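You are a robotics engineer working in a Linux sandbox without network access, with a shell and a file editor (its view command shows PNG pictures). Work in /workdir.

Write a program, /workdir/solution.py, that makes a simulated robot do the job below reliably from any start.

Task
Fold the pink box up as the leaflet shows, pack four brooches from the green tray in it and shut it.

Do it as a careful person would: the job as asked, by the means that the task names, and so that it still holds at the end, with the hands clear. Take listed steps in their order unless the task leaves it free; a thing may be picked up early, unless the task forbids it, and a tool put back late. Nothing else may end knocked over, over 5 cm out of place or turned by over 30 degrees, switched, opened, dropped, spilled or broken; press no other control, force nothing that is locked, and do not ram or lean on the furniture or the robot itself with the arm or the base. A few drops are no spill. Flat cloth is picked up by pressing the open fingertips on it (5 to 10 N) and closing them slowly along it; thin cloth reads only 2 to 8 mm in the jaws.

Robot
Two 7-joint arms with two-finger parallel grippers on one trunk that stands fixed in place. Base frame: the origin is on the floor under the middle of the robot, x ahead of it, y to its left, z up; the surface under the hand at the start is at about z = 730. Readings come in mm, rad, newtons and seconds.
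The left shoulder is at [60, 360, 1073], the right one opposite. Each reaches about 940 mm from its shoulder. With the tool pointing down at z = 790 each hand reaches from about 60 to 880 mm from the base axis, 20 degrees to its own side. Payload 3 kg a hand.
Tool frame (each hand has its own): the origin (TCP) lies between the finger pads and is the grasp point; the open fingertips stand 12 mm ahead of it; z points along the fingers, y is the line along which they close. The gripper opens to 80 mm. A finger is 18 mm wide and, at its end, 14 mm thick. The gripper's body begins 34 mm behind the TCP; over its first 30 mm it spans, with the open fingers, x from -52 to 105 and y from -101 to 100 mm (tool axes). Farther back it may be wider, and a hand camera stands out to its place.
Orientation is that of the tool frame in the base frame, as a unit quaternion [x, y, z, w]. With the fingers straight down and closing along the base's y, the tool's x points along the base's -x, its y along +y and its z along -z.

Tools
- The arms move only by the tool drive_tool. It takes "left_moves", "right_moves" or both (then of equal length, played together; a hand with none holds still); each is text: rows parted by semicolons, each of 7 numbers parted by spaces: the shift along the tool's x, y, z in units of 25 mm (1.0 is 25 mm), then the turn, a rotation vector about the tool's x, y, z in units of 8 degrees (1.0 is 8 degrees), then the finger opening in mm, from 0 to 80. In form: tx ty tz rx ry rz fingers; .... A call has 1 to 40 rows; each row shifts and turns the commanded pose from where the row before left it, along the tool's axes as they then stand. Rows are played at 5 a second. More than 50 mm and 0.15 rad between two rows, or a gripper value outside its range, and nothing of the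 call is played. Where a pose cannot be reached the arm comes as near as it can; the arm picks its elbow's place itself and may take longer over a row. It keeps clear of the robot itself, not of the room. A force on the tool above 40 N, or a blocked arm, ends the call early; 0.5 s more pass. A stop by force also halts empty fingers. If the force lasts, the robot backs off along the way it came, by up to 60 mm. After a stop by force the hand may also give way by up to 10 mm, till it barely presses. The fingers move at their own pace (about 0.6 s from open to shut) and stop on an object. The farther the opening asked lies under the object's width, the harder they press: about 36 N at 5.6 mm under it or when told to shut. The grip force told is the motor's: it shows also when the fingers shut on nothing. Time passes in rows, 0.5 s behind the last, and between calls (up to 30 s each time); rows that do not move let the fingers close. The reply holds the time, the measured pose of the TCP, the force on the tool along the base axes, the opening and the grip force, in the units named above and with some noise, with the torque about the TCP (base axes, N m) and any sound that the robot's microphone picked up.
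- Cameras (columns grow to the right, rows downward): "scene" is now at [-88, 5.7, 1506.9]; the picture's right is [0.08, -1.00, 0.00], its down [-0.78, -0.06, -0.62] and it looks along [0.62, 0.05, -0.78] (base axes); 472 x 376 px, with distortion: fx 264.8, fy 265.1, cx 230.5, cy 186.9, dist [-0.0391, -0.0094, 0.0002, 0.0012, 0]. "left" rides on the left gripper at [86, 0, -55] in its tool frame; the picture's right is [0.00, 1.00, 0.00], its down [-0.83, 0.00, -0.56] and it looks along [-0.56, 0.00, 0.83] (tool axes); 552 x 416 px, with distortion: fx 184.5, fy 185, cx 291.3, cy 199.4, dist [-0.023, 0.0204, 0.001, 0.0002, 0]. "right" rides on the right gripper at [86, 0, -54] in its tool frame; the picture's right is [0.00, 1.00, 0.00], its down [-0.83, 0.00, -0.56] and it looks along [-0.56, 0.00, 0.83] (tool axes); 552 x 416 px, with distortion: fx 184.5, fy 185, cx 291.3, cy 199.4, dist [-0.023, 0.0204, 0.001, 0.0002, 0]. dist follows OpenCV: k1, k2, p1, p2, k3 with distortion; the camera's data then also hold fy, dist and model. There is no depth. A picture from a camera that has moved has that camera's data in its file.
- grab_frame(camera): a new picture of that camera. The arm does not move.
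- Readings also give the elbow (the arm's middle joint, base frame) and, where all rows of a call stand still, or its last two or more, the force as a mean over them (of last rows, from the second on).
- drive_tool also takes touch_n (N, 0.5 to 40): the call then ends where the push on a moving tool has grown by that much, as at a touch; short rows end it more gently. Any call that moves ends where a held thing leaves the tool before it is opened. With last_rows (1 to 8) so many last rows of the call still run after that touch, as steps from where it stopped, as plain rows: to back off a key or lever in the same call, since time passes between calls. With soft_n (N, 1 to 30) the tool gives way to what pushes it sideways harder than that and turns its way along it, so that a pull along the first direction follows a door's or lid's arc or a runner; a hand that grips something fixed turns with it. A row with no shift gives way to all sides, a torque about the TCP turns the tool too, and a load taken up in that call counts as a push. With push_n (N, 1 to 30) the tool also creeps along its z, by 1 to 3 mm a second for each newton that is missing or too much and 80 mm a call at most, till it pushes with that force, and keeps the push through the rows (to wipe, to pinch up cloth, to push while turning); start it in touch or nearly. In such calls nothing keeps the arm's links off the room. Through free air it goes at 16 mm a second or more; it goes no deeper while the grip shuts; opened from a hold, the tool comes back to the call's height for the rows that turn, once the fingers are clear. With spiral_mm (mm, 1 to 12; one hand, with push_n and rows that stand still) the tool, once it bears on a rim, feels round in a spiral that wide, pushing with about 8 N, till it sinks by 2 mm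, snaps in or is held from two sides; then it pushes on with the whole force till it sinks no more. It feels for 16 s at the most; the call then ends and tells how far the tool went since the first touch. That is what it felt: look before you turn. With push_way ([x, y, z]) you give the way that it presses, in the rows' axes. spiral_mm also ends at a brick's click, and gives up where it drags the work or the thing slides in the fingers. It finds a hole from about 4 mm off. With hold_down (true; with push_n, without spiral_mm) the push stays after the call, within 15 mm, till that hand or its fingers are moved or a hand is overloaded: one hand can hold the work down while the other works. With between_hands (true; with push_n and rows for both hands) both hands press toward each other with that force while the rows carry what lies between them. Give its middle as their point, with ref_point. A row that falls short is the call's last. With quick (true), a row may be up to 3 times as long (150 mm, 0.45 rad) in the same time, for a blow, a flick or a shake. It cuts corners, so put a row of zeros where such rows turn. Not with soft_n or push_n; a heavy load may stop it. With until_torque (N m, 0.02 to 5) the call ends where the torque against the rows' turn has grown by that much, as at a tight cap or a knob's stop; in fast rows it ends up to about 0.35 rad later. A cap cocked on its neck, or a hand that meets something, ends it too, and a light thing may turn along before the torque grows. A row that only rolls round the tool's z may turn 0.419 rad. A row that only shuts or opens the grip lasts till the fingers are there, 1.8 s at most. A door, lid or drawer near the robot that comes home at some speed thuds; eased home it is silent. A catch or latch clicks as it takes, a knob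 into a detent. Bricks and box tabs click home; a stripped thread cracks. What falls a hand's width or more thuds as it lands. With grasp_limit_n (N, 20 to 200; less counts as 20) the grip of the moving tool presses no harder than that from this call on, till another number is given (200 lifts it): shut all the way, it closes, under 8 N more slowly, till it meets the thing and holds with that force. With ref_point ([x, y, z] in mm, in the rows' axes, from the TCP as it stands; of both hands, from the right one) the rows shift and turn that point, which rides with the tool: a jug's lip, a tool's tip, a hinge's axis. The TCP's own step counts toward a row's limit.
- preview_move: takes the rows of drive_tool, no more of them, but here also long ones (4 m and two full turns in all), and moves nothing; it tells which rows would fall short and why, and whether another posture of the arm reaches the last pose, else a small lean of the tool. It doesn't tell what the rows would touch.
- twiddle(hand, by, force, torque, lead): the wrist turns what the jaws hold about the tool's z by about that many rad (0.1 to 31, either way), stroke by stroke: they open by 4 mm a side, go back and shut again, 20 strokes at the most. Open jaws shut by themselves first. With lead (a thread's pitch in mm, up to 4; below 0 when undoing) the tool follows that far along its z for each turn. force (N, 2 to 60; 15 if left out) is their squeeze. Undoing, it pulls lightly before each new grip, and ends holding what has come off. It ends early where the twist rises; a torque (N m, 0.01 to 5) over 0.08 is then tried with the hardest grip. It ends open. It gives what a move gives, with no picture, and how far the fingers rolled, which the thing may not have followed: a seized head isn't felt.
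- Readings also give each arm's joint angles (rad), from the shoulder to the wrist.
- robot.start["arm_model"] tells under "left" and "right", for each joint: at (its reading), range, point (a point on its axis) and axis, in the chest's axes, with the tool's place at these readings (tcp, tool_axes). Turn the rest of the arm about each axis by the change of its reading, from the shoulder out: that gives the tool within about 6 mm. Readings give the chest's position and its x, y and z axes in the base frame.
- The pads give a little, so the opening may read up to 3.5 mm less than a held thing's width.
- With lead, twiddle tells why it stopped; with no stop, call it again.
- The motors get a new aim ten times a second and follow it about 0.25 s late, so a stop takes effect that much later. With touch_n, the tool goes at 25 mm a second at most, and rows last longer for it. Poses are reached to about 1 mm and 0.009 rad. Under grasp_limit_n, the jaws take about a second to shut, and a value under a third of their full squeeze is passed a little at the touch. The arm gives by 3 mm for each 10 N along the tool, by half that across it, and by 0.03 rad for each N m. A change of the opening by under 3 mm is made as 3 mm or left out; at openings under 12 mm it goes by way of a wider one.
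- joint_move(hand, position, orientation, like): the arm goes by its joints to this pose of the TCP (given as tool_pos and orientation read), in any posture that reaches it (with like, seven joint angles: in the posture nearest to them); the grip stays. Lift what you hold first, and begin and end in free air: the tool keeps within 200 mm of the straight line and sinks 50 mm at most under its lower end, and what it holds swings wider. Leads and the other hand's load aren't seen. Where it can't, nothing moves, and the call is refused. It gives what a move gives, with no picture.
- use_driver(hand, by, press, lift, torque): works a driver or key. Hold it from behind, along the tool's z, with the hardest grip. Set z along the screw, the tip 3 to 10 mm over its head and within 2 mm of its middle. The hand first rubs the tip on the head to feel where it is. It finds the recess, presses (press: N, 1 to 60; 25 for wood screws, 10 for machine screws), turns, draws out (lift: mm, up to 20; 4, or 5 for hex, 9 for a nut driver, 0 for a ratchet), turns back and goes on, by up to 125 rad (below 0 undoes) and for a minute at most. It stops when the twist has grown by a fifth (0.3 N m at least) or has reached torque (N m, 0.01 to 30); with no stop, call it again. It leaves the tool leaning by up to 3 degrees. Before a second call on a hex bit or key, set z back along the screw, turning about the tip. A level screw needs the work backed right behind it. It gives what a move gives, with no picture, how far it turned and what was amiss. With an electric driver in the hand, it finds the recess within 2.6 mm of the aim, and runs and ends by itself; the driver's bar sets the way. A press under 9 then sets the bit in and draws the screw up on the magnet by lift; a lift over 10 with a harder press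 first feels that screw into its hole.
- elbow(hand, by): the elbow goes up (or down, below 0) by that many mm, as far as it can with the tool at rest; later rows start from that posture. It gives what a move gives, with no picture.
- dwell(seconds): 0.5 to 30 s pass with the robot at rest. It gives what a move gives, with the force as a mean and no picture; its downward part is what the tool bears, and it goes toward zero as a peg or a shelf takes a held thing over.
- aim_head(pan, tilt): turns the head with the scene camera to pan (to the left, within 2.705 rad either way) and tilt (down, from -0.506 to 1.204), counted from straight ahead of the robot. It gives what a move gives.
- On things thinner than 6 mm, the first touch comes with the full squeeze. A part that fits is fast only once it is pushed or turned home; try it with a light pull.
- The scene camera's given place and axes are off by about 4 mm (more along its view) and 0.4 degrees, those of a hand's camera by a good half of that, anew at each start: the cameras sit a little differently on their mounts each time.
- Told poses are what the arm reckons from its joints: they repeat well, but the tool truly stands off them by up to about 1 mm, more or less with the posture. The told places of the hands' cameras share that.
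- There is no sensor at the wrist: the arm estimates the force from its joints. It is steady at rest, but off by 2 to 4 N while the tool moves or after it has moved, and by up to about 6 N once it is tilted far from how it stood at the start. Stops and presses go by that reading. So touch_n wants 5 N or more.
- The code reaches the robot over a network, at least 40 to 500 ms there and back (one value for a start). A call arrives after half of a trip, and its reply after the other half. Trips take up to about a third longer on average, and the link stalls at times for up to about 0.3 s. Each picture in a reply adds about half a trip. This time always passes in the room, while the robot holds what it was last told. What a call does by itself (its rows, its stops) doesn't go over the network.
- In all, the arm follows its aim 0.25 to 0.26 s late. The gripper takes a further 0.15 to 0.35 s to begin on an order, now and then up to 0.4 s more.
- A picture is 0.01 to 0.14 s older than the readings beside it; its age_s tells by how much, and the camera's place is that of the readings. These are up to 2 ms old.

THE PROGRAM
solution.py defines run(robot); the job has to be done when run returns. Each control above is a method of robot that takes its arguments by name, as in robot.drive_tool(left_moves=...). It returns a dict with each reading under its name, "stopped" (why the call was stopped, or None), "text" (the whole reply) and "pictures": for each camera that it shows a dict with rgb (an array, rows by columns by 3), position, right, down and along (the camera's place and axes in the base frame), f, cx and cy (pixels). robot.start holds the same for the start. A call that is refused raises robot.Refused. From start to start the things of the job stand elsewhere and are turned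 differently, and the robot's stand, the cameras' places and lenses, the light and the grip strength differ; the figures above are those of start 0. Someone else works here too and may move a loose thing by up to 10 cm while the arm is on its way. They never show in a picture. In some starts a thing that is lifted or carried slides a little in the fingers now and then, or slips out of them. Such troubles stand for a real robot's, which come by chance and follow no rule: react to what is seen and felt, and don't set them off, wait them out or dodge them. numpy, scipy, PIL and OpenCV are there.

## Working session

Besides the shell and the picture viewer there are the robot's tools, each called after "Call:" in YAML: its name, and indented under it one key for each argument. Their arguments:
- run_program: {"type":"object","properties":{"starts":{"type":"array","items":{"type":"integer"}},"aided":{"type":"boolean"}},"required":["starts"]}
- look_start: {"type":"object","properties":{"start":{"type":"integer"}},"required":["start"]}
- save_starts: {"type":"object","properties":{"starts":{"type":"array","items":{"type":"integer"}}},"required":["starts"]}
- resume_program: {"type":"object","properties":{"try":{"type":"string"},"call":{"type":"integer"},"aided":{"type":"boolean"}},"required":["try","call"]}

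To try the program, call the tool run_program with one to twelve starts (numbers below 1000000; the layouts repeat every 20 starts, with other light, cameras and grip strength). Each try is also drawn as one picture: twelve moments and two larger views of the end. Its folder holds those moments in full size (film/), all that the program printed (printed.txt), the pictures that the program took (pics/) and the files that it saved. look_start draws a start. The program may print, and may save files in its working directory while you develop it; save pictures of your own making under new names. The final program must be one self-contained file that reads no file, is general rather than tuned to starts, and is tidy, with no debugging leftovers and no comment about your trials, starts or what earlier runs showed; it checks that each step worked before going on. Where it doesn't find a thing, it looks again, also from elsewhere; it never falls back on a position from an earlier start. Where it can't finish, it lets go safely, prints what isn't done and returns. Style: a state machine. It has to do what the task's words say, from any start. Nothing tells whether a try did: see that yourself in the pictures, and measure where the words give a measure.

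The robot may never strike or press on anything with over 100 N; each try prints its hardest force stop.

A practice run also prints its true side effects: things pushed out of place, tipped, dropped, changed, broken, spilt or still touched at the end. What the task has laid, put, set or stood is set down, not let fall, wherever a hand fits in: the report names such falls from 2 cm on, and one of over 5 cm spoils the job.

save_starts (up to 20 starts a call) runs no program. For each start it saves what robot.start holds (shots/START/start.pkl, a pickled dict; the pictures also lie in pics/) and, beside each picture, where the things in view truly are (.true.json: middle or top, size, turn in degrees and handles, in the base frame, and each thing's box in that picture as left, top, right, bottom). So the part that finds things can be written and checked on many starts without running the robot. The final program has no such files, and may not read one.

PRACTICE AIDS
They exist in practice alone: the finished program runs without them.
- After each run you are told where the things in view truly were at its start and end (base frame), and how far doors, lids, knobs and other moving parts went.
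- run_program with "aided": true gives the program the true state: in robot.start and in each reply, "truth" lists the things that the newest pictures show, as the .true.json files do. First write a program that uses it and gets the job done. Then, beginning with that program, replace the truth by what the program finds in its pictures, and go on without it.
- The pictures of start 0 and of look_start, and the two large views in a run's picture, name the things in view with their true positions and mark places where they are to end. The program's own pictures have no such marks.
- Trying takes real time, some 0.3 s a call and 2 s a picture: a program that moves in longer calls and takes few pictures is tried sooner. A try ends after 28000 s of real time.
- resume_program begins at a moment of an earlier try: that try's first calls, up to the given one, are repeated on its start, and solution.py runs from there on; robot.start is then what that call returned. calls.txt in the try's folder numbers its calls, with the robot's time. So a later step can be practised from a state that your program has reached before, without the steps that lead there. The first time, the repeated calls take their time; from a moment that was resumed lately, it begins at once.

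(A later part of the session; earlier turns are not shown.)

Call:
run_program:
  starts: [100,101,102,103,104,105,106,107,108,109]

```text
start 100: the program ran to its end; ended at 638 s after 351 calls; force stops 0; side effects: none; picture: runs/072_start100/film.png
truly, at the start (base frame, mm): pink box middle [476.0, 255.0, 731.0], turned 5.0 degrees; brooch middle [493.0, -148.0, 746.0], turned 128.0 degrees; pink box inside top [476.0, 257.0, 733.0], turned 5.0 degrees; brooch middle [552.0, -103.0, 746.0], turned -152.0 degrees; brooch middle [539.0, -208.0, 746.0], turned 168.0 degrees; brooch middle [599.0, -162.0, 746.0], turned -112.0 degrees; green tray middle [546.0, -155.0, 735.0], turned -52.0 degrees; pink box right side middle [582.0, 265.0, 731.0], turned to -0.0 degrees (shut 90.0, open 0.0); pink box right front ear middle [591.0, 168.0, 731.0], turned to -0.0 degrees (shut 90.0, open 0.0); pink box front wall middle [485.0, 159.0, 731.0], turned to -0.0 degrees (shut 90.0, open 0.0); pink box right back ear middle [573.0, 360.0, 731.0], turned to 0.0 degrees (shut 90.0, open 0.0); pink box wall top middle [487.0, 132.0, 731.0], turned to -0.0 degrees (shut 90.0, open 0.0); pink box back wall middle [467.0, 351.0, 731.0], turned to -0.0 degrees (shut 90.0, open 0.0); pink box inner wall middle [490.0, 104.0, 731.0], turned to -0.0 degrees (shut 90.0, open 0.0); box leaflet middle [824.0, 328.0, 863.0], turned -75.0 degrees; pink box left side middle [370.0, 246.0, 731.0], turned to 0.0 degrees (shut 90.0, open 0.0)
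truly, at the end (base frame, mm): pink box lid middle [438.0, 98.0, 780.0], turned to 93.0 degrees (shut 90.0, open 0.0); pink box wall top middle [435.0, 23.0, 781.0], turned to 86.4 degrees (shut 90.0, open 0.0); pink box front wall middle [434.0, 19.0, 756.0], turned to 89.4 degrees (shut 90.0, open 0.0); pink box back wall middle [442.0, 164.0, 756.0], turned to 87.4 degrees (shut 90.0, open 0.0); pink box inner wall middle [435.0, 26.0, 757.0], turned to 92.7 degrees (shut 90.0, open 0.0); pink box lid flap middle [435.0, 31.0, 759.0], turned to 86.6 degrees (shut 90.0, open 0.0); pink box left side middle [357.0, 95.0, 756.0], turned to 89.6 degrees (shut 90.0, open 0.0); pink box right side middle [520.0, 87.0, 756.0], turned to 89.6 degrees (shut 90.0, open 0.0); green tray middle [546.0, -155.0, 735.0], turned -52.0 degrees; box leaflet middle [824.0, 328.0, 863.0], turned -75.0 degrees
truly, parts that move: pink box right side turns from 90 (shut) to 0 (open) degrees: -0 at the start, -0 to 149.5 on the way, 89.6 at the end; pink box right front ear turns from 90 (shut) to 0 (open) degrees: -0 at the start, -36.9 to 162 on the way, 89.6 at the end; pink box front wall turns from 90 (shut) to 0 (open) degrees: -0 at the start, -0.1 to 91.1 on the way, 89.4 at the end; pink box right back ear turns from 90 (shut) to 0 (open) degrees: 0 at the start, -36.9 to 172 on the way, 89.6 at the end; pink box wall top turns from 90 (shut) to 0 (open) degrees: -0 at the start, -0.1 to 98.1 on the way, 86.4 at the end; pink box back wall turns from 90 (shut) to 0 (open) degrees: -0 at the start, -0.2 to 90.5 on the way, 87.4 at the end; pink box inner wall turns from 90 (shut) to 0 (open) degrees: -0 at the start, -0 to 106.1 on the way, 92.7 at the end; pink box left side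 turns from 90 (shut) to 0 (open) degrees: 0 at the start, 0 to 153.5 on the way, 89.6 at the end
The box is folded, packed and shut.

start 101: the program ran to its end; ended at 747 s after 360 calls; force stops 0; side effects: none; picture: runs/072_start101/film.png
truly, at the start (base frame, mm): pink box middle [528.0, 312.0, 731.0], turned -12.0 degrees; brooch middle [597.0, -114.0, 746.0], turned -174.0 degrees; pink box inside top [528.0, 313.0, 733.0], turned -12.0 degrees; brooch middle [664.0, -31.0, 746.0], turned -54.0 degrees; brooch middle [589.0, -40.0, 746.0], turned -94.0 degrees; brooch middle [672.0, -106.0, 746.0], turned -134.0 degrees; pink box front wall middle [509.0, 217.0, 731.0], turned to -0.0 degrees (shut 90.0, open 0.0); pink box wall top middle [503.0, 190.0, 731.0], turned to -0.0 degrees (shut 90.0, open 0.0); pink box left side middle [424.0, 333.0, 731.0], turned to -0.0 degrees (shut 90.0, open 0.0); pink box right side middle [632.0, 290.0, 731.0], turned to -0.0 degrees (shut 90.0, open 0.0); pink box inner wall middle [498.0, 163.0, 731.0], turned to 0.0 degrees (shut 90.0, open 0.0); pink box left front ear middle [405.0, 237.0, 731.0], turned to -0.0 degrees (shut 90.0, open 0.0); pink box back wall middle [547.0, 406.0, 731.0], turned to -0.0 degrees (shut 90.0, open 0.0); pink box right front ear middle [613.0, 195.0, 731.0], turned to -0.0 degrees (shut 90.0, open 0.0); green tray middle [631.0, -73.0, 735.0], turned 6.0 degrees; pink box left back ear middle [443.0, 427.0, 731.0], turned to 0.0 degrees (shut 90.0, open 0.0)
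truly, at the end (base frame, mm): pink box lid middle [440.0, 117.0, 779.0], turned to 93.5 degrees (shut 90.0, open 0.0); pink box wall top middle [437.0, 41.0, 781.0], turned to 85.7 degrees (shut 90.0, open 0.0); pink box front wall middle [437.0, 38.0, 756.0], turned to 89.4 degrees (shut 90.0, open 0.0); pink box back wall middle [443.0, 183.0, 756.0], turned to 87.5 degrees (shut 90.0, open 0.0); pink box inner wall middle [437.0, 45.0, 757.0], turned to 93.5 degrees (shut 90.0, open 0.0); pink box lid flap middle [437.0, 50.0, 758.0], turned to 86.2 degrees (shut 90.0, open 0.0); pink box left lid wing middle [363.0, 117.0, 761.0], turned to 89.6 degrees (shut 90.0, open 0.0); pink box left side middle [358.0, 113.0, 756.0], turned to 89.7 degrees (shut 90.0, open 0.0); pink box right side middle [521.0, 107.0, 756.0], turned to 89.6 degrees (shut 90.0, open 0.0); green tray middle [631.0, -73.0, 735.0], turned 6.0 degrees
truly, parts that move: pink box front wall turns from 90 (shut) to 0 (open) degrees: -0 at the start, -0 to 90.8 on the way, 89.4 at the end; pink box wall top turns from 90 (shut) to 0 (open) degrees: -0 at the start, -0.1 to 98.1 on the way, 85.7 at the end; pink box left side turns from 90 (shut) to 0 (open) degrees: -0 at the start, -0 to 154.2 on the way, 89.7 at the end; pink box right side turns from 90 (shut) to 0 (open) degrees: -0 at the start, -0 to 149.2 on the way, 89.6 at the end; pink box inner wall turns from 90 (shut) to 0 (open) degrees: 0 at the start, 0 to 108.3 on the way, 93.5 at the end; pink box left front ear turns from 90 (shut) to 0 (open) degrees: -0 at the start, -53.7 to 159.6 on the way, 89.6 at the end; pink box back wall turns from 90 (shut) to 0 (open) degrees: -0 at the start, -0.2 to 90.5 on the way, 87.5 at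 the end; pink box right front ear turns from 90 (shut) to 0 (open) degrees: -0 at the start, -35.4 to 159 on the way, 89.6 at the end
The box is folded, packed and shut.

start 102: the program ran to its end; ended at 652 s after 362 calls; force stops 1, the hardest at 43 N; side effects: none; picture: runs/072_start102/film.png
truly, at the start (base frame, mm): pink box middle [592.0, 222.0, 731.0], turned -2.0 degrees; brooch middle [579.0, -208.0, 746.0], turned 131.0 degrees; pink box inside top [592.0, 224.0, 733.0], turned -2.0 degrees; brooch middle [654.0, -207.0, 746.0], turned -149.0 degrees; brooch middle [653.0, -132.0, 746.0], turned 171.0 degrees; brooch middle [578.0, -133.0, 746.0], turned 91.0 degrees; pink box left side middle [485.0, 225.0, 731.0], turned to -0.0 degrees (shut 90.0, open 0.0); pink box left back ear middle [489.0, 321.0, 731.0], turned to 0.0 degrees (shut 90.0, open 0.0); pink box left front ear middle [482.0, 128.0, 731.0], turned to -0.0 degrees (shut 90.0, open 0.0); pink box back wall middle [595.0, 318.0, 731.0], turned to -0.0 degrees (shut 90.0, open 0.0); pink box front wall middle [588.0, 126.0, 731.0], turned to -0.0 degrees (shut 90.0, open 0.0); pink box wall top middle [587.0, 98.0, 731.0], turned to -0.0 degrees (shut 90.0, open 0.0); pink box inner wall middle [586.0, 70.0, 731.0], turned to 0.0 degrees (shut 90.0, open 0.0); pink box right side middle [698.0, 218.0, 731.0], turned to -0.0 degrees (shut 90.0, open 0.0); pink box left lid wing middle [503.0, 415.0, 731.0], turned to 0.0 degrees (shut 90.0, open 0.0); pink box right back ear middle [701.0, 314.0, 731.0], turned to 0.0 degrees (shut 90.0, open 0.0)
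truly, at the end (base frame, mm): pink box wall top middle [495.0, 17.0, 781.0], turned to 87.3 degrees (shut 90.0, open 0.0); pink box lid middle [497.0, 93.0, 779.0], turned to 93.8 degrees (shut 90.0, open 0.0); pink box front wall middle [495.0, 14.0, 756.0], turned to 89.4 degrees (shut 90.0, open 0.0); pink box back wall middle [498.0, 159.0, 756.0], turned to 87.5 degrees (shut 90.0, open 0.0); pink box inner wall middle [495.0, 21.0, 757.0], turned to 91.8 degrees (shut 90.0, open 0.0); pink box lid flap middle [495.0, 26.0, 757.0], turned to 85.9 degrees (shut 90.0, open 0.0); pink box left side middle [415.0, 87.0, 756.0], turned to 89.6 degrees (shut 90.0, open 0.0); pink box right side middle [578.0, 85.0, 756.0], turned to 89.6 degrees (shut 90.0, open 0.0); green tray middle [617.0, -170.0, 735.0], turned -89.0 degrees; box leaflet middle [890.0, 254.0, 863.0], turned -95.0 degrees
truly, parts that move: pink box left side turns from 90 (shut) to 0 (open) degrees: -0 at the start, -0 to 151.8 on the way, 89.6 at the end; pink box left back ear turns from 90 (shut) to 0 (open) degrees: 0 at the start, -45.2 to 172 on the way, 89.5 at the end; pink box left front ear turns from 90 (shut) to 0 (open) degrees: -0 at the start, -45.2 to 160.4 on the way, 89.6 at the end; pink box back wall turns from 90 (shut) to 0 (open) degrees: -0 at the start, -0.2 to 90.5 on the way, 87.5 at the end; pink box front wall turns from 90 (shut) to 0 (open) degrees: -0 at the start, -0.1 to 92.4 on the way, 89.4 at the end; pink box wall top turns from 90 (shut) to 0 (open) degrees: -0 at the start, -0.1 to 97.2 on the way, 87.3 at the end; pink box inner wall turns from 90 (shut) to 0 (open) degrees: 0 at the start, 0 to 106.3 on the way, 91.8 at the end; pink box right side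 turns from 90 (shut) to 0 (open) degrees: -0 at the start, -0 to 149.6 on the way, 89.6 at the end
The box is folded, packed and shut.

start 103: the program ran to its end; ended at 660 s after 367 calls; force stops 1, the hardest at 40 N; side effects: none; picture: runs/072_start103/film.png
truly, at the start (base frame, mm): pink box middle [651.0, 265.0, 731.0], turned -7.0 degrees; brooch middle [599.0, -172.0, 746.0], turned 101.0 degrees; pink box inside top [651.0, 267.0, 733.0], turned -7.0 degrees; brooch middle [695.0, -126.0, 746.0], turned -19.0 degrees; brooch middle [624.0, -101.0, 746.0], turned 21.0 degrees; brooch middle [670.0, -196.0, 746.0], turned 61.0 degrees; green tray middle [647.0, -149.0, 735.0], turned 161.0 degrees; pink box left front ear middle [534.0, 182.0, 731.0], turned to -0.0 degrees (shut 90.0, open 0.0); pink box front wall middle [639.0, 170.0, 731.0], turned to -0.0 degrees (shut 90.0, open 0.0); pink box left side middle [546.0, 279.0, 731.0], turned to -0.0 degrees (shut 90.0, open 0.0); pink box wall top middle [636.0, 142.0, 731.0], turned to -0.0 degrees (shut 90.0, open 0.0); pink box inner wall middle [632.0, 115.0, 731.0], turned to 0.0 degrees (shut 90.0, open 0.0); pink box left back ear middle [558.0, 374.0, 731.0], turned to 0.0 degrees (shut 90.0, open 0.0); pink box back wall middle [663.0, 361.0, 731.0], turned to -0.0 degrees (shut 90.0, open 0.0); pink box right front ear middle [744.0, 156.0, 731.0], turned to -0.0 degrees (shut 90.0, open 0.0); pink box right side middle [757.0, 252.0, 731.0], turned to -0.0 degrees (shut 90.0, open 0.0)
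truly, at the end (base frame, mm): pink box lid middle [544.0, 97.0, 781.0], turned to 92.4 degrees (shut 90.0, open 0.0); pink box wall top middle [540.0, 21.0, 781.0], turned to 86.3 degrees (shut 90.0, open 0.0); pink box front wall middle [540.0, 18.0, 756.0], turned to 89.4 degrees (shut 90.0, open 0.0); pink box back wall middle [547.0, 162.0, 756.0], turned to 87.4 degrees (shut 90.0, open 0.0); pink box inner wall middle [541.0, 25.0, 757.0], turned to 92.9 degrees (shut 90.0, open 0.0); pink box lid flap middle [541.0, 29.0, 761.0], turned to 87.2 degrees (shut 90.0, open 0.0); green tray middle [647.0, -149.0, 735.0], turned 161.0 degrees; pink box left side middle [462.0, 94.0, 756.0], turned to 89.5 degrees (shut 90.0, open 0.0); pink box right side middle [625.0, 85.0, 756.0], turned to 89.5 degrees (shut 90.0, open 0.0); box leaflet middle [902.0, 237.0, 863.0], turned -95.0 degrees
truly, parts that move: pink box left front ear turns from 90 (shut) to 0 (open) degrees: -0 at the start, -48.3 to 160.6 on the way, 89.6 at the end; pink box front wall turns from 90 (shut) to 0 (open) degrees: -0 at the start, -0 to 91.1 on the way, 89.4 at the end; pink box left side turns from 90 (shut) to 0 (open) degrees: -0 at the start, -0 to 152.6 on the way, 89.5 at the end; pink box wall top turns from 90 (shut) to 0 (open) degrees: -0 at the start, -0.1 to 96.3 on the way, 86.3 at the end; pink box inner wall turns from 90 (shut) to 0 (open) degrees: 0 at the start, 0 to 110.9 on the way, 92.9 at the end; pink box left back ear turns from 90 (shut) to 0 (open) degrees: 0 at the start, -48.3 to 172 on the way, 89.5 at the end; pink box back wall turns from 90 (shut) to 0 (open) degrees: -0 at the start, -0.2 to 90.5 on the way, 87.4 at the end; pink box right front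 ear turns from 90 (shut) to 0 (open) degrees: -0 at the start, -30.9 to 160 on the way, 89.6 at the end
The box is folded, packed and shut.

start 104: the program ran to its end; ended at 646 s after 364 calls; force stops 1, the hardest at 43 N; side effects: none; picture: runs/072_start104/film.png
truly, at the start (base frame, mm): pink box middle [501.0, 179.0, 731.0], turned -13.0 degrees; brooch middle [467.0, -130.0, 746.0], turned 55.0 degrees; pink box inside top [501.0, 180.0, 733.0], turned -13.0 degrees; brooch middle [528.0, -174.0, 746.0], turned 135.0 degrees; brooch middle [484.0, -235.0, 746.0], turned 175.0 degrees; brooch middle [424.0, -191.0, 746.0], turned 95.0 degrees; pink box back wall middle [522.0, 272.0, 731.0], turned to -0.0 degrees (shut 90.0, open 0.0); pink box left side middle [397.0, 202.0, 731.0], turned to -0.0 degrees (shut 90.0, open 0.0); pink box left back ear middle [419.0, 295.0, 731.0], turned to 0.0 degrees (shut 90.0, open 0.0); pink box right side middle [605.0, 155.0, 731.0], turned to -0.0 degrees (shut 90.0, open 0.0); pink box right back ear middle [625.0, 249.0, 731.0], turned to 0.0 degrees (shut 90.0, open 0.0); pink box front wall middle [480.0, 85.0, 731.0], turned to -0.0 degrees (shut 90.0, open 0.0); pink box lid middle [542.0, 361.0, 731.0], turned to 0.0 degrees (shut 90.0, open 0.0); pink box wall top middle [474.0, 57.0, 731.0], turned to -0.0 degrees (shut 90.0, open 0.0); pink box left lid wing middle [449.0, 385.0, 731.0], turned to 0.0 degrees (shut 90.0, open 0.0); pink box left front ear middle [376.0, 107.0, 731.0], turned to -0.0 degrees (shut 90.0, open 0.0)
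truly, at the end (base frame, mm): pink box lid middle [431.0, 99.0, 780.0], turned to 93.3 degrees (shut 90.0, open 0.0); pink box wall top middle [430.0, 24.0, 781.0], turned to 85.8 degrees (shut 90.0, open 0.0); green tray middle [476.0, -183.0, 735.0], turned -125.0 degrees; pink box front wall middle [430.0, 20.0, 756.0], turned to 89.4 degrees (shut 90.0, open 0.0); pink box back wall middle [432.0, 165.0, 756.0], turned to 87.5 degrees (shut 90.0, open 0.0); pink box inner wall middle [430.0, 28.0, 757.0], turned to 93.3 degrees (shut 90.0, open 0.0); pink box lid flap middle [430.0, 32.0, 759.0], turned to 86.4 degrees (shut 90.0, open 0.0); pink box left side middle [349.0, 93.0, 756.0], turned to 89.6 degrees (shut 90.0, open 0.0); pink box right side middle [513.0, 91.0, 756.0], turned to 89.6 degrees (shut 90.0, open 0.0); box leaflet middle [799.0, 162.0, 863.0], turned -95.0 degrees
truly, parts that move: pink box back wall turns from 90 (shut) to 0 (open) degrees: -0 at the start, -0.1 to 90.5 on the way, 87.5 at the end; pink box left side turns from 90 (shut) to 0 (open) degrees: -0 at the start, -0 to 153.3 on the way, 89.6 at the end; pink box left back ear turns from 90 (shut) to 0 (open) degrees: 0 at the start, -50.6 to 172 on the way, 89.6 at the end; pink box right side turns from 90 (shut) to 0 (open) degrees: -0 at the start, -0 to 150.2 on the way, 89.6 at the end; pink box right back ear turns from 90 (shut) to 0 (open) degrees: 0 at the start, -39.3 to 172 on the way, 89.6 at the end; pink box front wall turns from 90 (shut) to 0 (open) degrees: -0 at the start, -0 to 92 on the way, 89.4 at the end; pink box lid turns from 90 (shut) to 0 (open) degrees: 0 at the start, -0.2 to 93.3 on the way, 93.3 at the end; pink box wall top turns from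 90 (shut) to 0 (open) degrees: -0 at the start, -0.1 to 88.4 on the way, 85.8 at the end
The box is folded, packed and shut.

start 105: the program ran to its end; ended at 765 s after 376 calls; force stops 0; side effects: none; picture: runs/072_start105/film.png
truly, at the start (base frame, mm): pink box middle [504.0, 180.0, 731.0], turned 26.0 degrees; brooch middle [675.0, -160.0, 746.0], turned -29.0 degrees; pink box inside top [503.0, 181.0, 733.0], turned 26.0 degrees; brooch middle [639.0, -225.0, 746.0], turned 51.0 degrees; brooch middle [573.0, -189.0, 746.0], turned 91.0 degrees; brooch middle [609.0, -123.0, 746.0], turned 11.0 degrees; green tray middle [624.0, -175.0, 735.0], turned 151.0 degrees; pink box front wall middle [546.0, 94.0, 731.0], turned to -0.0 degrees (shut 90.0, open 0.0); pink box left side middle [408.0, 133.0, 731.0], turned to -0.0 degrees (shut 90.0, open 0.0); pink box wall top middle [559.0, 69.0, 731.0], turned to -0.0 degrees (shut 90.0, open 0.0); pink box left front ear middle [452.0, 46.0, 731.0], turned to -0.0 degrees (shut 90.0, open 0.0); pink box inner wall middle [571.0, 44.0, 731.0], turned to -0.0 degrees (shut 90.0, open 0.0); pink box back wall middle [461.0, 266.0, 731.0], turned to -0.0 degrees (shut 90.0, open 0.0); pink box right side middle [599.0, 227.0, 731.0], turned to -0.0 degrees (shut 90.0, open 0.0); pink box right front ear middle [642.0, 139.0, 731.0], turned to -0.0 degrees (shut 90.0, open 0.0); pink box left back ear middle [366.0, 219.0, 731.0], turned to 0.0 degrees (shut 90.0, open 0.0)
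truly, at the end (base frame, mm): pink box lid middle [446.0, 99.0, 779.0], turned to 93.8 degrees (shut 90.0, open 0.0); pink box wall top middle [443.0, 23.0, 781.0], turned to 82.4 degrees (shut 90.0, open 0.0); pink box front wall middle [443.0, 20.0, 756.0], turned to 89.5 degrees (shut 90.0, open 0.0); pink box back wall middle [449.0, 164.0, 756.0], turned to 87.7 degrees (shut 90.0, open 0.0); pink box inner wall middle [443.0, 27.0, 757.0], turned to 96.7 degrees (shut 90.0, open 0.0); pink box lid flap middle [443.0, 31.0, 757.0], turned to 85.9 degrees (shut 90.0, open 0.0); pink box left lid wing middle [369.0, 99.0, 760.0], turned to 89.9 degrees (shut 90.0, open 0.0); pink box left side middle [364.0, 95.0, 756.0], turned to 89.7 degrees (shut 90.0, open 0.0); pink box right side middle [527.0, 88.0, 756.0], turned to 89.7 degrees (shut 90.0, open 0.0); green tray middle [624.0, -175.0, 735.0], turned 151.0 degrees; box leaflet middle [789.0, 286.0, 863.0], turned -81.0 degrees
truly, parts that move: pink box front wall turns from 90 (shut) to 0 (open) degrees: -0 at the start, -0 to 91.3 on the way, 89.5 at the end; pink box left side turns from 90 (shut) to 0 (open) degrees: -0 at the start, -0 to 154.6 on the way, 89.7 at the end; pink box wall top turns from 90 (shut) to 0 (open) degrees: -0 at the start, -0.1 to 87.9 on the way, 82.4 at the end; pink box left front ear turns from 90 (shut) to 0 (open) degrees: -0 at the start, -55.1 to 159.9 on the way, 89.6 at the end; pink box inner wall turns from 90 (shut) to 0 (open) degrees: -0 at the start, -0 to 108.6 on the way, 96.7 at the end; pink box back wall turns from 90 (shut) to 0 (open) degrees: -0 at the start, -0.2 to 90.6 on the way, 87.7 at the end; pink box right side turns from 90 (shut) to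 0 (open) degrees: -0 at the start, -0 to 150.5 on the way, 89.7 at the end; pink box right front ear turns from 90 (shut) to 0 (open) degrees: -0 at the start, -40.6 to 160.5 on the way, 89.6 at the end
The box is folded, packed and shut.

start 106: the program ran to its end; ended at 725 s after 358 calls; force stops 0; side effects: none; picture: runs/072_start106/film.png
truly, at the start (base frame, mm): pink box middle [551.0, 183.0, 731.0], turned 5.0 degrees; brooch middle [537.0, -165.0, 746.0], turned 59.0 degrees; pink box inside top [551.0, 184.0, 733.0], turned 5.0 degrees; brooch middle [608.0, -141.0, 746.0], turned 19.0 degrees; brooch middle [561.0, -236.0, 746.0], turned 139.0 degrees; brooch middle [632.0, -211.0, 746.0], turned 99.0 degrees; pink box front wall middle [559.0, 87.0, 731.0], turned to -0.0 degrees (shut 90.0, open 0.0); pink box wall top middle [561.0, 59.0, 731.0], turned to -0.0 degrees (shut 90.0, open 0.0); pink box left side middle [445.0, 174.0, 731.0], turned to -0.0 degrees (shut 90.0, open 0.0); pink box left front ear middle [453.0, 77.0, 731.0], turned to -0.0 degrees (shut 90.0, open 0.0); pink box inner wall middle [563.0, 31.0, 731.0], turned to 0.0 degrees (shut 90.0, open 0.0); pink box right side middle [657.0, 191.0, 731.0], turned to -0.0 degrees (shut 90.0, open 0.0); pink box back wall middle [543.0, 279.0, 731.0], turned to -0.0 degrees (shut 90.0, open 0.0); pink box right front ear middle [664.0, 94.0, 731.0], turned to -0.0 degrees (shut 90.0, open 0.0); pink box left back ear middle [438.0, 269.0, 731.0], turned to 0.0 degrees (shut 90.0, open 0.0); pink box right back ear middle [649.0, 286.0, 731.0], turned to 0.0 degrees (shut 90.0, open 0.0)
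truly, at the end (base frame, mm): pink box lid middle [435.0, 95.0, 778.0], turned to 94.8 degrees (shut 90.0, open 0.0); pink box wall top middle [431.0, 20.0, 781.0], turned to 85.5 degrees (shut 90.0, open 0.0); pink box front wall middle [431.0, 17.0, 756.0], turned to 89.4 degrees (shut 90.0, open 0.0); pink box back wall middle [438.0, 161.0, 756.0], turned to 87.6 degrees (shut 90.0, open 0.0); pink box inner wall middle [431.0, 24.0, 757.0], turned to 93.7 degrees (shut 90.0, open 0.0); pink box lid flap middle [432.0, 28.0, 755.0], turned to 84.9 degrees (shut 90.0, open 0.0); pink box right side middle [516.0, 84.0, 756.0], turned to 89.7 degrees (shut 90.0, open 0.0); pink box left side middle [353.0, 92.0, 756.0], turned to 89.7 degrees (shut 90.0, open 0.0); green tray middle [585.0, -189.0, 735.0], turned -161.0 degrees; box leaflet middle [833.0, 267.0, 863.0], turned -101.0 degrees
truly, parts that move: pink box front wall turns from 90 (shut) to 0 (open) degrees: -0 at the start, -0 to 91.1 on the way, 89.4 at the end; pink box wall top turns from 90 (shut) to 0 (open) degrees: -0 at the start, -0.1 to 89.8 on the way, 85.5 at the end; pink box left side turns from 90 (shut) to 0 (open) degrees: -0 at the start, -0 to 154.5 on the way, 89.7 at the end; pink box left front ear turns from 90 (shut) to 0 (open) degrees: -0 at the start, -55 to 159.3 on the way, 89.6 at the end; pink box inner wall turns from 90 (shut) to 0 (open) degrees: 0 at the start, 0 to 109.6 on the way, 93.7 at the end; pink box right side turns from 90 (shut) to 0 (open) degrees: -0 at the start, -0 to 150.3 on the way, 89.7 at the end; pink box back wall turns from 90 (shut) to 0 (open) degrees: -0 at the start, -0.1 to 90.5 on the way, 87.6 at the end; pink box right front ear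 turns from 90 (shut) to 0 (open) degrees: -0 at the start, -39.8 to 158.9 on the way, 89.6 at the end
The box is folded, packed and shut.

start 107: the program ran to its end; ended at 659 s after 368 calls; force stops 0; side effects: none; picture: runs/072_start107/film.png
truly, at the start (base frame, mm): pink box middle [579.0, 69.0, 731.0], turned -2.0 degrees; brooch middle [489.0, -272.0, 746.0], turned 60.0 degrees; pink box inside top [579.0, 71.0, 733.0], turned -2.0 degrees; brooch middle [514.0, -343.0, 746.0], turned 140.0 degrees; brooch middle [585.0, -317.0, 746.0], turned 100.0 degrees; brooch middle [560.0, -247.0, 746.0], turned 20.0 degrees; pink box left back ear middle [477.0, 169.0, 731.0], turned to 0.0 degrees (shut 90.0, open 0.0); pink box left side middle [473.0, 73.0, 731.0], turned to -0.0 degrees (shut 90.0, open 0.0); pink box back wall middle [583.0, 165.0, 731.0], turned to -0.0 degrees (shut 90.0, open 0.0); pink box left lid wing middle [491.0, 263.0, 731.0], turned to 0.0 degrees (shut 90.0, open 0.0); green tray middle [537.0, -295.0, 735.0], turned -160.0 degrees; pink box lid middle [586.0, 256.0, 731.0], turned to 0.0 degrees (shut 90.0, open 0.0); pink box left front ear middle [469.0, -24.0, 731.0], turned to -0.0 degrees (shut 90.0, open 0.0); pink box front wall middle [575.0, -27.0, 731.0], turned to -0.0 degrees (shut 90.0, open 0.0); pink box right back ear middle [688.0, 161.0, 731.0], turned to 0.0 degrees (shut 90.0, open 0.0); pink box right side middle [685.0, 65.0, 731.0], turned to -0.0 degrees (shut 90.0, open 0.0)
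truly, at the end (base frame, mm): pink box lid middle [432.0, 99.0, 779.0], turned to 93.9 degrees (shut 90.0, open 0.0); pink box wall top middle [430.0, 23.0, 781.0], turned to 85.0 degrees (shut 90.0, open 0.0); pink box front wall middle [430.0, 20.0, 756.0], turned to 89.4 degrees (shut 90.0, open 0.0); pink box back wall middle [434.0, 164.0, 756.0], turned to 87.5 degrees (shut 90.0, open 0.0); pink box inner wall middle [430.0, 27.0, 757.0], turned to 94.2 degrees (shut 90.0, open 0.0); pink box lid flap middle [430.0, 31.0, 757.0], turned to 85.8 degrees (shut 90.0, open 0.0); pink box left side middle [350.0, 93.0, 756.0], turned to 89.7 degrees (shut 90.0, open 0.0); pink box right side middle [513.0, 90.0, 756.0], turned to 89.6 degrees (shut 90.0, open 0.0); green tray middle [537.0, -295.0, 735.0], turned -160.0 degrees; box leaflet middle [837.0, 99.0, 863.0], turned -95.0 degrees
truly, parts that move: pink box left back ear turns from 90 (shut) to 0 (open) degrees: 0 at the start, -59.3 to 172 on the way, 89.5 at the end; pink box left side turns from 90 (shut) to 0 (open) degrees: -0 at the start, -0 to 155.8 on the way, 89.7 at the end; pink box back wall turns from 90 (shut) to 0 (open) degrees: -0 at the start, -0.1 to 90.5 on the way, 87.5 at the end; pink box left lid wing turns from 90 (shut) to 0 (open) degrees: 0 at the start, -0.5 to 172 on the way, 88 at the end; pink box lid turns from 90 (shut) to 0 (open) degrees: 0 at the start, -0.2 to 93.9 on the way, 93.9 at the end; pink box left front ear turns from 90 (shut) to 0 (open) degrees: -0 at the start, -59.3 to 159.8 on the way, 89.6 at the end; pink box front wall turns from 90 (shut) to 0 (open) degrees: -0 at the start, -0 to 91.2 on the way, 89.4 at the end; pink box right back ear turns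 from 90 (shut) to 0 (open) degrees: 0 at the start, -42 to 172 on the way, 89.5 at the end
The box is folded, packed and shut.

start 108: the program ran to its end; ended at 813 s after 361 calls; force stops 0; side effects: none; picture: runs/072_start108/film.png
truly, at the start (base frame, mm): pink box middle [632.0, 150.0, 731.0], turned 29.0 degrees; brooch middle [588.0, -134.0, 746.0], turned -94.0 degrees; pink box inside top [631.0, 152.0, 733.0], turned 29.0 degrees; brooch middle [546.0, -196.0, 746.0], turned -174.0 degrees; brooch middle [526.0, -92.0, 746.0], turned -134.0 degrees; brooch middle [484.0, -154.0, 746.0], turned 146.0 degrees; pink box right back ear middle [679.0, 285.0, 731.0], turned to 0.0 degrees (shut 90.0, open 0.0); green tray middle [536.0, -144.0, 735.0], turned -34.0 degrees; pink box back wall middle [586.0, 235.0, 731.0], turned to -0.0 degrees (shut 90.0, open 0.0); pink box right side middle [725.0, 201.0, 731.0], turned to -0.0 degrees (shut 90.0, open 0.0); pink box right lid wing middle [625.0, 363.0, 731.0], turned to 0.0 degrees (shut 90.0, open 0.0); pink box lid middle [542.0, 315.0, 731.0], turned to 0.0 degrees (shut 90.0, open 0.0); box leaflet middle [890.0, 150.0, 863.0], turned -80.0 degrees; pink box left back ear middle [493.0, 184.0, 731.0], turned to 0.0 degrees (shut 90.0, open 0.0); pink box right front ear middle [771.0, 115.0, 731.0], turned to -0.0 degrees (shut 90.0, open 0.0); pink box front wall middle [678.0, 66.0, 731.0], turned to -0.0 degrees (shut 90.0, open 0.0)
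truly, at the end (base frame, mm): pink box lid middle [500.0, 99.0, 779.0], turned to 93.4 degrees (shut 90.0, open 0.0); pink box wall top middle [497.0, 23.0, 781.0], turned to 85.8 degrees (shut 90.0, open 0.0); green tray middle [536.0, -144.0, 735.0], turned -34.0 degrees; pink box front wall middle [496.0, 20.0, 756.0], turned to 89.4 degrees (shut 90.0, open 0.0); pink box back wall middle [503.0, 164.0, 756.0], turned to 87.5 degrees (shut 90.0, open 0.0); pink box inner wall middle [497.0, 27.0, 757.0], turned to 93.3 degrees (shut 90.0, open 0.0); pink box lid flap middle [497.0, 31.0, 758.0], turned to 86.4 degrees (shut 90.0, open 0.0); pink box left lid wing middle [423.0, 99.0, 761.0], turned to 90.8 degrees (shut 90.0, open 0.0); pink box right side middle [581.0, 88.0, 756.0], turned to 89.6 degrees (shut 90.0, open 0.0); pink box left side middle [418.0, 95.0, 756.0], turned to 89.6 degrees (shut 90.0, open 0.0); box leaflet middle [890.0, 150.0, 863.0], turned -80.0 degrees
truly, parts that move: pink box right back ear turns from 90 (shut) to 0 (open) degrees: 0 at the start, -31.1 to 172 on the way, 90.2 at the end; pink box back wall turns from 90 (shut) to 0 (open) degrees: -0 at the start, -0.1 to 90.5 on the way, 87.5 at the end; pink box right side turns from 90 (shut) to 0 (open) degrees: -0 at the start, -0 to 148 on the way, 89.6 at the end; pink box right lid wing turns from 90 (shut) to 0 (open) degrees: 0 at the start, 0 to 172 on the way, 91.3 at the end; pink box lid turns from 90 (shut) to 0 (open) degrees: 0 at the start, -0.2 to 93.4 on the way, 93.4 at the end; pink box left back ear turns from 90 (shut) to 0 (open) degrees: 0 at the start, -45.5 to 172 on the way, 90.2 at the end; pink box right front ear turns from 90 (shut) to 0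 (open) degrees: -0 at the start, -31.1 to 159.2 on the way, 90.3 at the end; pink box front wall turns from 90 (shut) to 0 (open) degrees: -0 at the start, -0 to 91.2 on the way, 89.4 at the end
The box is folded, packed and shut.

start 109: the program ran to its end; ended at 649 s after 365 calls; force stops 0; side effects: none; picture: runs/072_start109/film.png
truly, at the start (base frame, mm): pink box middle [585.0, 206.0, 731.0], turned -2.0 degrees; brooch middle [542.0, -150.0, 746.0], turned 40.0 degrees; pink box inside top [585.0, 208.0, 733.0], turned -2.0 degrees; brooch middle [532.0, -256.0, 746.0], turned 160.0 degrees; brooch middle [484.0, -198.0, 746.0], turned 80.0 degrees; brooch middle [590.0, -208.0, 746.0], turned 120.0 degrees; pink box front wall middle [582.0, 110.0, 731.0], turned to -0.0 degrees (shut 90.0, open 0.0); pink box wall top middle [582.0, 82.0, 731.0], turned to -0.0 degrees (shut 90.0, open 0.0); green tray middle [537.0, -203.0, 735.0], turned -140.0 degrees; pink box right front ear middle [688.0, 106.0, 731.0], turned to -0.0 degrees (shut 90.0, open 0.0); pink box inner wall middle [581.0, 55.0, 731.0], turned to 0.0 degrees (shut 90.0, open 0.0); pink box right side middle [691.0, 203.0, 731.0], turned to -0.0 degrees (shut 90.0, open 0.0); box leaflet middle [815.0, 190.0, 863.0], turned -89.0 degrees; pink box left front ear middle [476.0, 112.0, 731.0], turned to -0.0 degrees (shut 90.0, open 0.0); pink box left side middle [479.0, 209.0, 731.0], turned to -0.0 degrees (shut 90.0, open 0.0); pink box back wall middle [588.0, 302.0, 731.0], turned to -0.0 degrees (shut 90.0, open 0.0)
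truly, at the end (base frame, mm): pink box lid middle [430.0, 99.0, 779.0], turned to 93.4 degrees (shut 90.0, open 0.0); pink box wall top middle [427.0, 23.0, 781.0], turned to 82.1 degrees (shut 90.0, open 0.0); pink box front wall middle [427.0, 20.0, 756.0], turned to 89.5 degrees (shut 90.0, open 0.0); pink box back wall middle [433.0, 164.0, 756.0], turned to 87.5 degrees (shut 90.0, open 0.0); pink box inner wall middle [427.0, 27.0, 757.0], turned to 97.0 degrees (shut 90.0, open 0.0); pink box lid flap middle [428.0, 31.0, 758.0], turned to 86.3 degrees (shut 90.0, open 0.0); pink box left side middle [348.0, 95.0, 756.0], turned to 89.6 degrees (shut 90.0, open 0.0); pink box right side middle [512.0, 88.0, 756.0], turned to 89.6 degrees (shut 90.0, open 0.0); green tray middle [537.0, -203.0, 735.0], turned -140.0 degrees; box leaflet middle [815.0, 190.0, 863.0], turned -89.0 degrees
truly, parts that move: pink box front wall turns from 90 (shut) to 0 (open) degrees: -0 at the start, -0 to 91.2 on the way, 89.5 at the end; pink box wall top turns from 90 (shut) to 0 (open) degrees: -0 at the start, -0.1 to 84.5 on the way, 82.1 at the end; pink box right front ear turns from 90 (shut) to 0 (open) degrees: -0 at the start, -38.9 to 160.7 on the way, 89.6 at the end; pink box inner wall turns from 90 (shut) to 0 (open) degrees: 0 at the start, 0 to 107.7 on the way, 97 at the end; pink box right side turns from 90 (shut) to 0 (open) degrees: -0 at the start, -0 to 150.1 on the way, 89.6 at the end; pink box left front ear turns from 90 (shut) to 0 (open) degrees: -0 at the start, -48.3 to 161.3 on the way, 89.6 at the end; pink box left side turns from 90 (shut) to 0 (open) degrees: -0 at the start, -0 to 152.6 on the way, 89.6 at the end; pink box back wall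 turns from 90 (shut) to 0 (open) degrees: -0 at the start, -0.1 to 90.5 on the way, 87.5 at the end
The box is folded, packed and shut.
```

View /workdir/runs/072_start105/film.png

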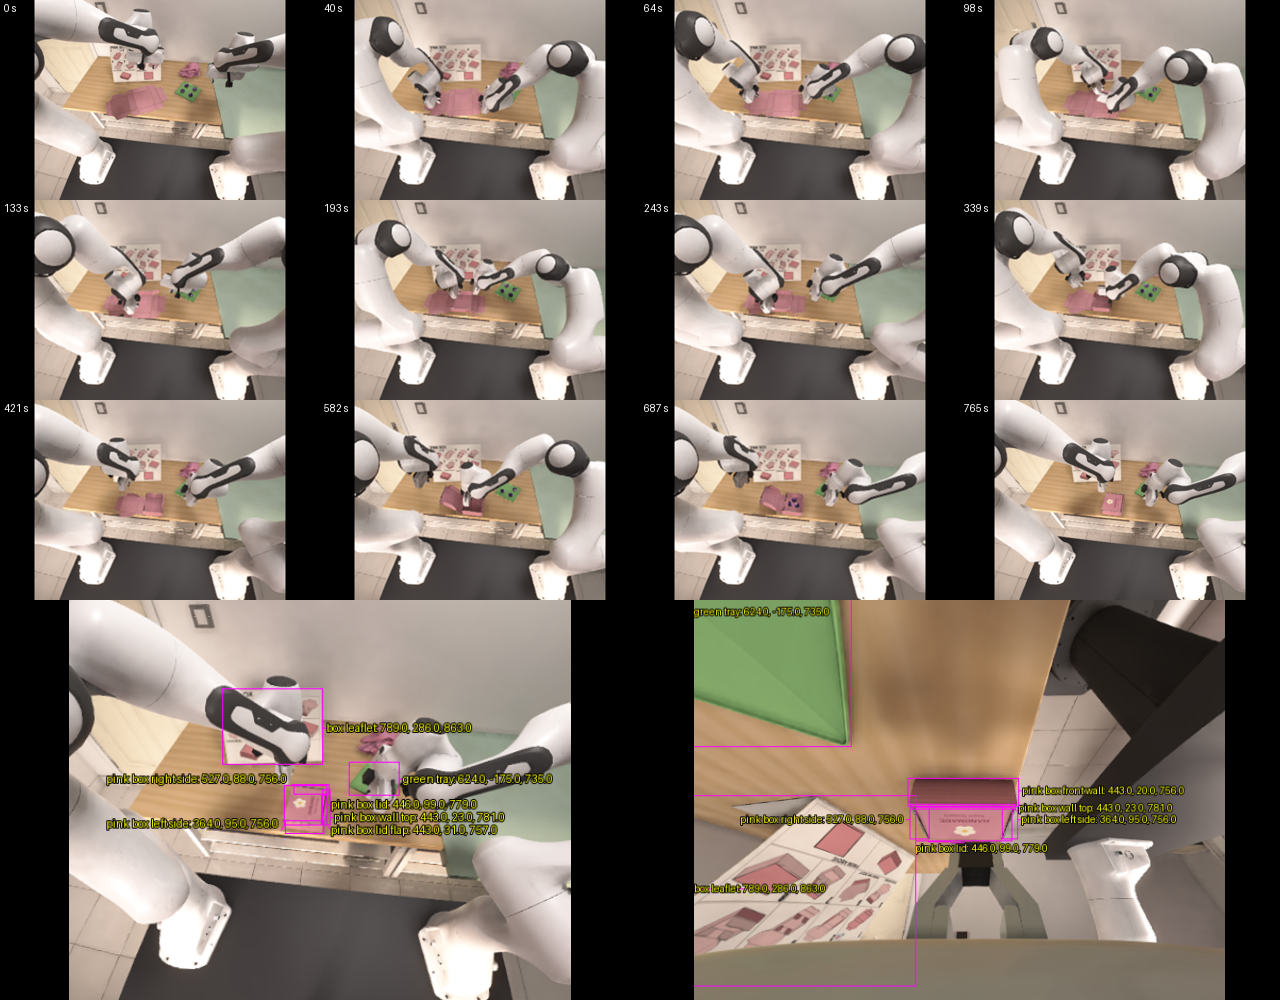

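```bash
cd /workdir && ls runs/072_start105 runs/072_start105/film; ls runs/072_start105/pics | grep png | tail -8; for i in runs/072_start10*; do echo $i $(cat $i/printed.txt); done
```

```text
runs/072_start105:
calls.txt
film
film.png
pics
printed.txt
solution.py

runs/072_start105/film:
00_0s.png
01_40s.png
02_64s.png
03_98s.png
04_133s.png
05_193s.png
06_243s.png
07_339s.png
08_421s.png
09_582s.png
10_687s.png
11_765s.png
389_right.png
391_right.png
398_right.png
405_left.png
406_right.png
409_right.png
424_left.png
425_right.png
runs/072_start100 The box is folded, packed and shut.
runs/072_start101 The box is folded, packed and shut.
runs/072_start102 The box is folded, packed and shut.
runs/072_start103 The box is folded, packed and shut.
runs/072_start104 The box is folded, packed and shut.
runs/072_start105 The box is folded, packed and shut.
runs/072_start106 The box is folded, packed and shut.
runs/072_start107 The box is folded, packed and shut.
runs/072_start108 The box is folded, packed and shut.
runs/072_start109 The box is folded, packed and shut.
```

```bash
cd /workdir && cat > w/sheet.py <<'EOF'
import sys, glob, cv2, numpy as np
tiles=[]
for r in sys.argv[1:]:
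    L=sorted(glob.glob(r+'/pics/*_left.png'), key=lambda p:int(p.split('/')[-1].split('_')[0]))
    col=[]
    for p in L[-2:]:
        im=cv2.imread(p)[20:250,170:410]; im=cv2.resize(im,(300,288),interpolation=cv2.INTER_CUBIC)
        cv2.putText(im,r.split('start')[-1],(4,18),0,0.6,(0,255,255),2); col.append(im)
    tiles.append(np.vstack(col))
while len(tiles)%5: tiles.append(np.zeros_like(tiles[0]))
cv2.imwrite('/workdir/w/o.png',np.vstack([np.hstack(tiles[i:i+5]) for i in range(0,len(tiles),5)]))
EOF
python3 w/sheet.py runs/072_start10?
```

```text
(no output)
```

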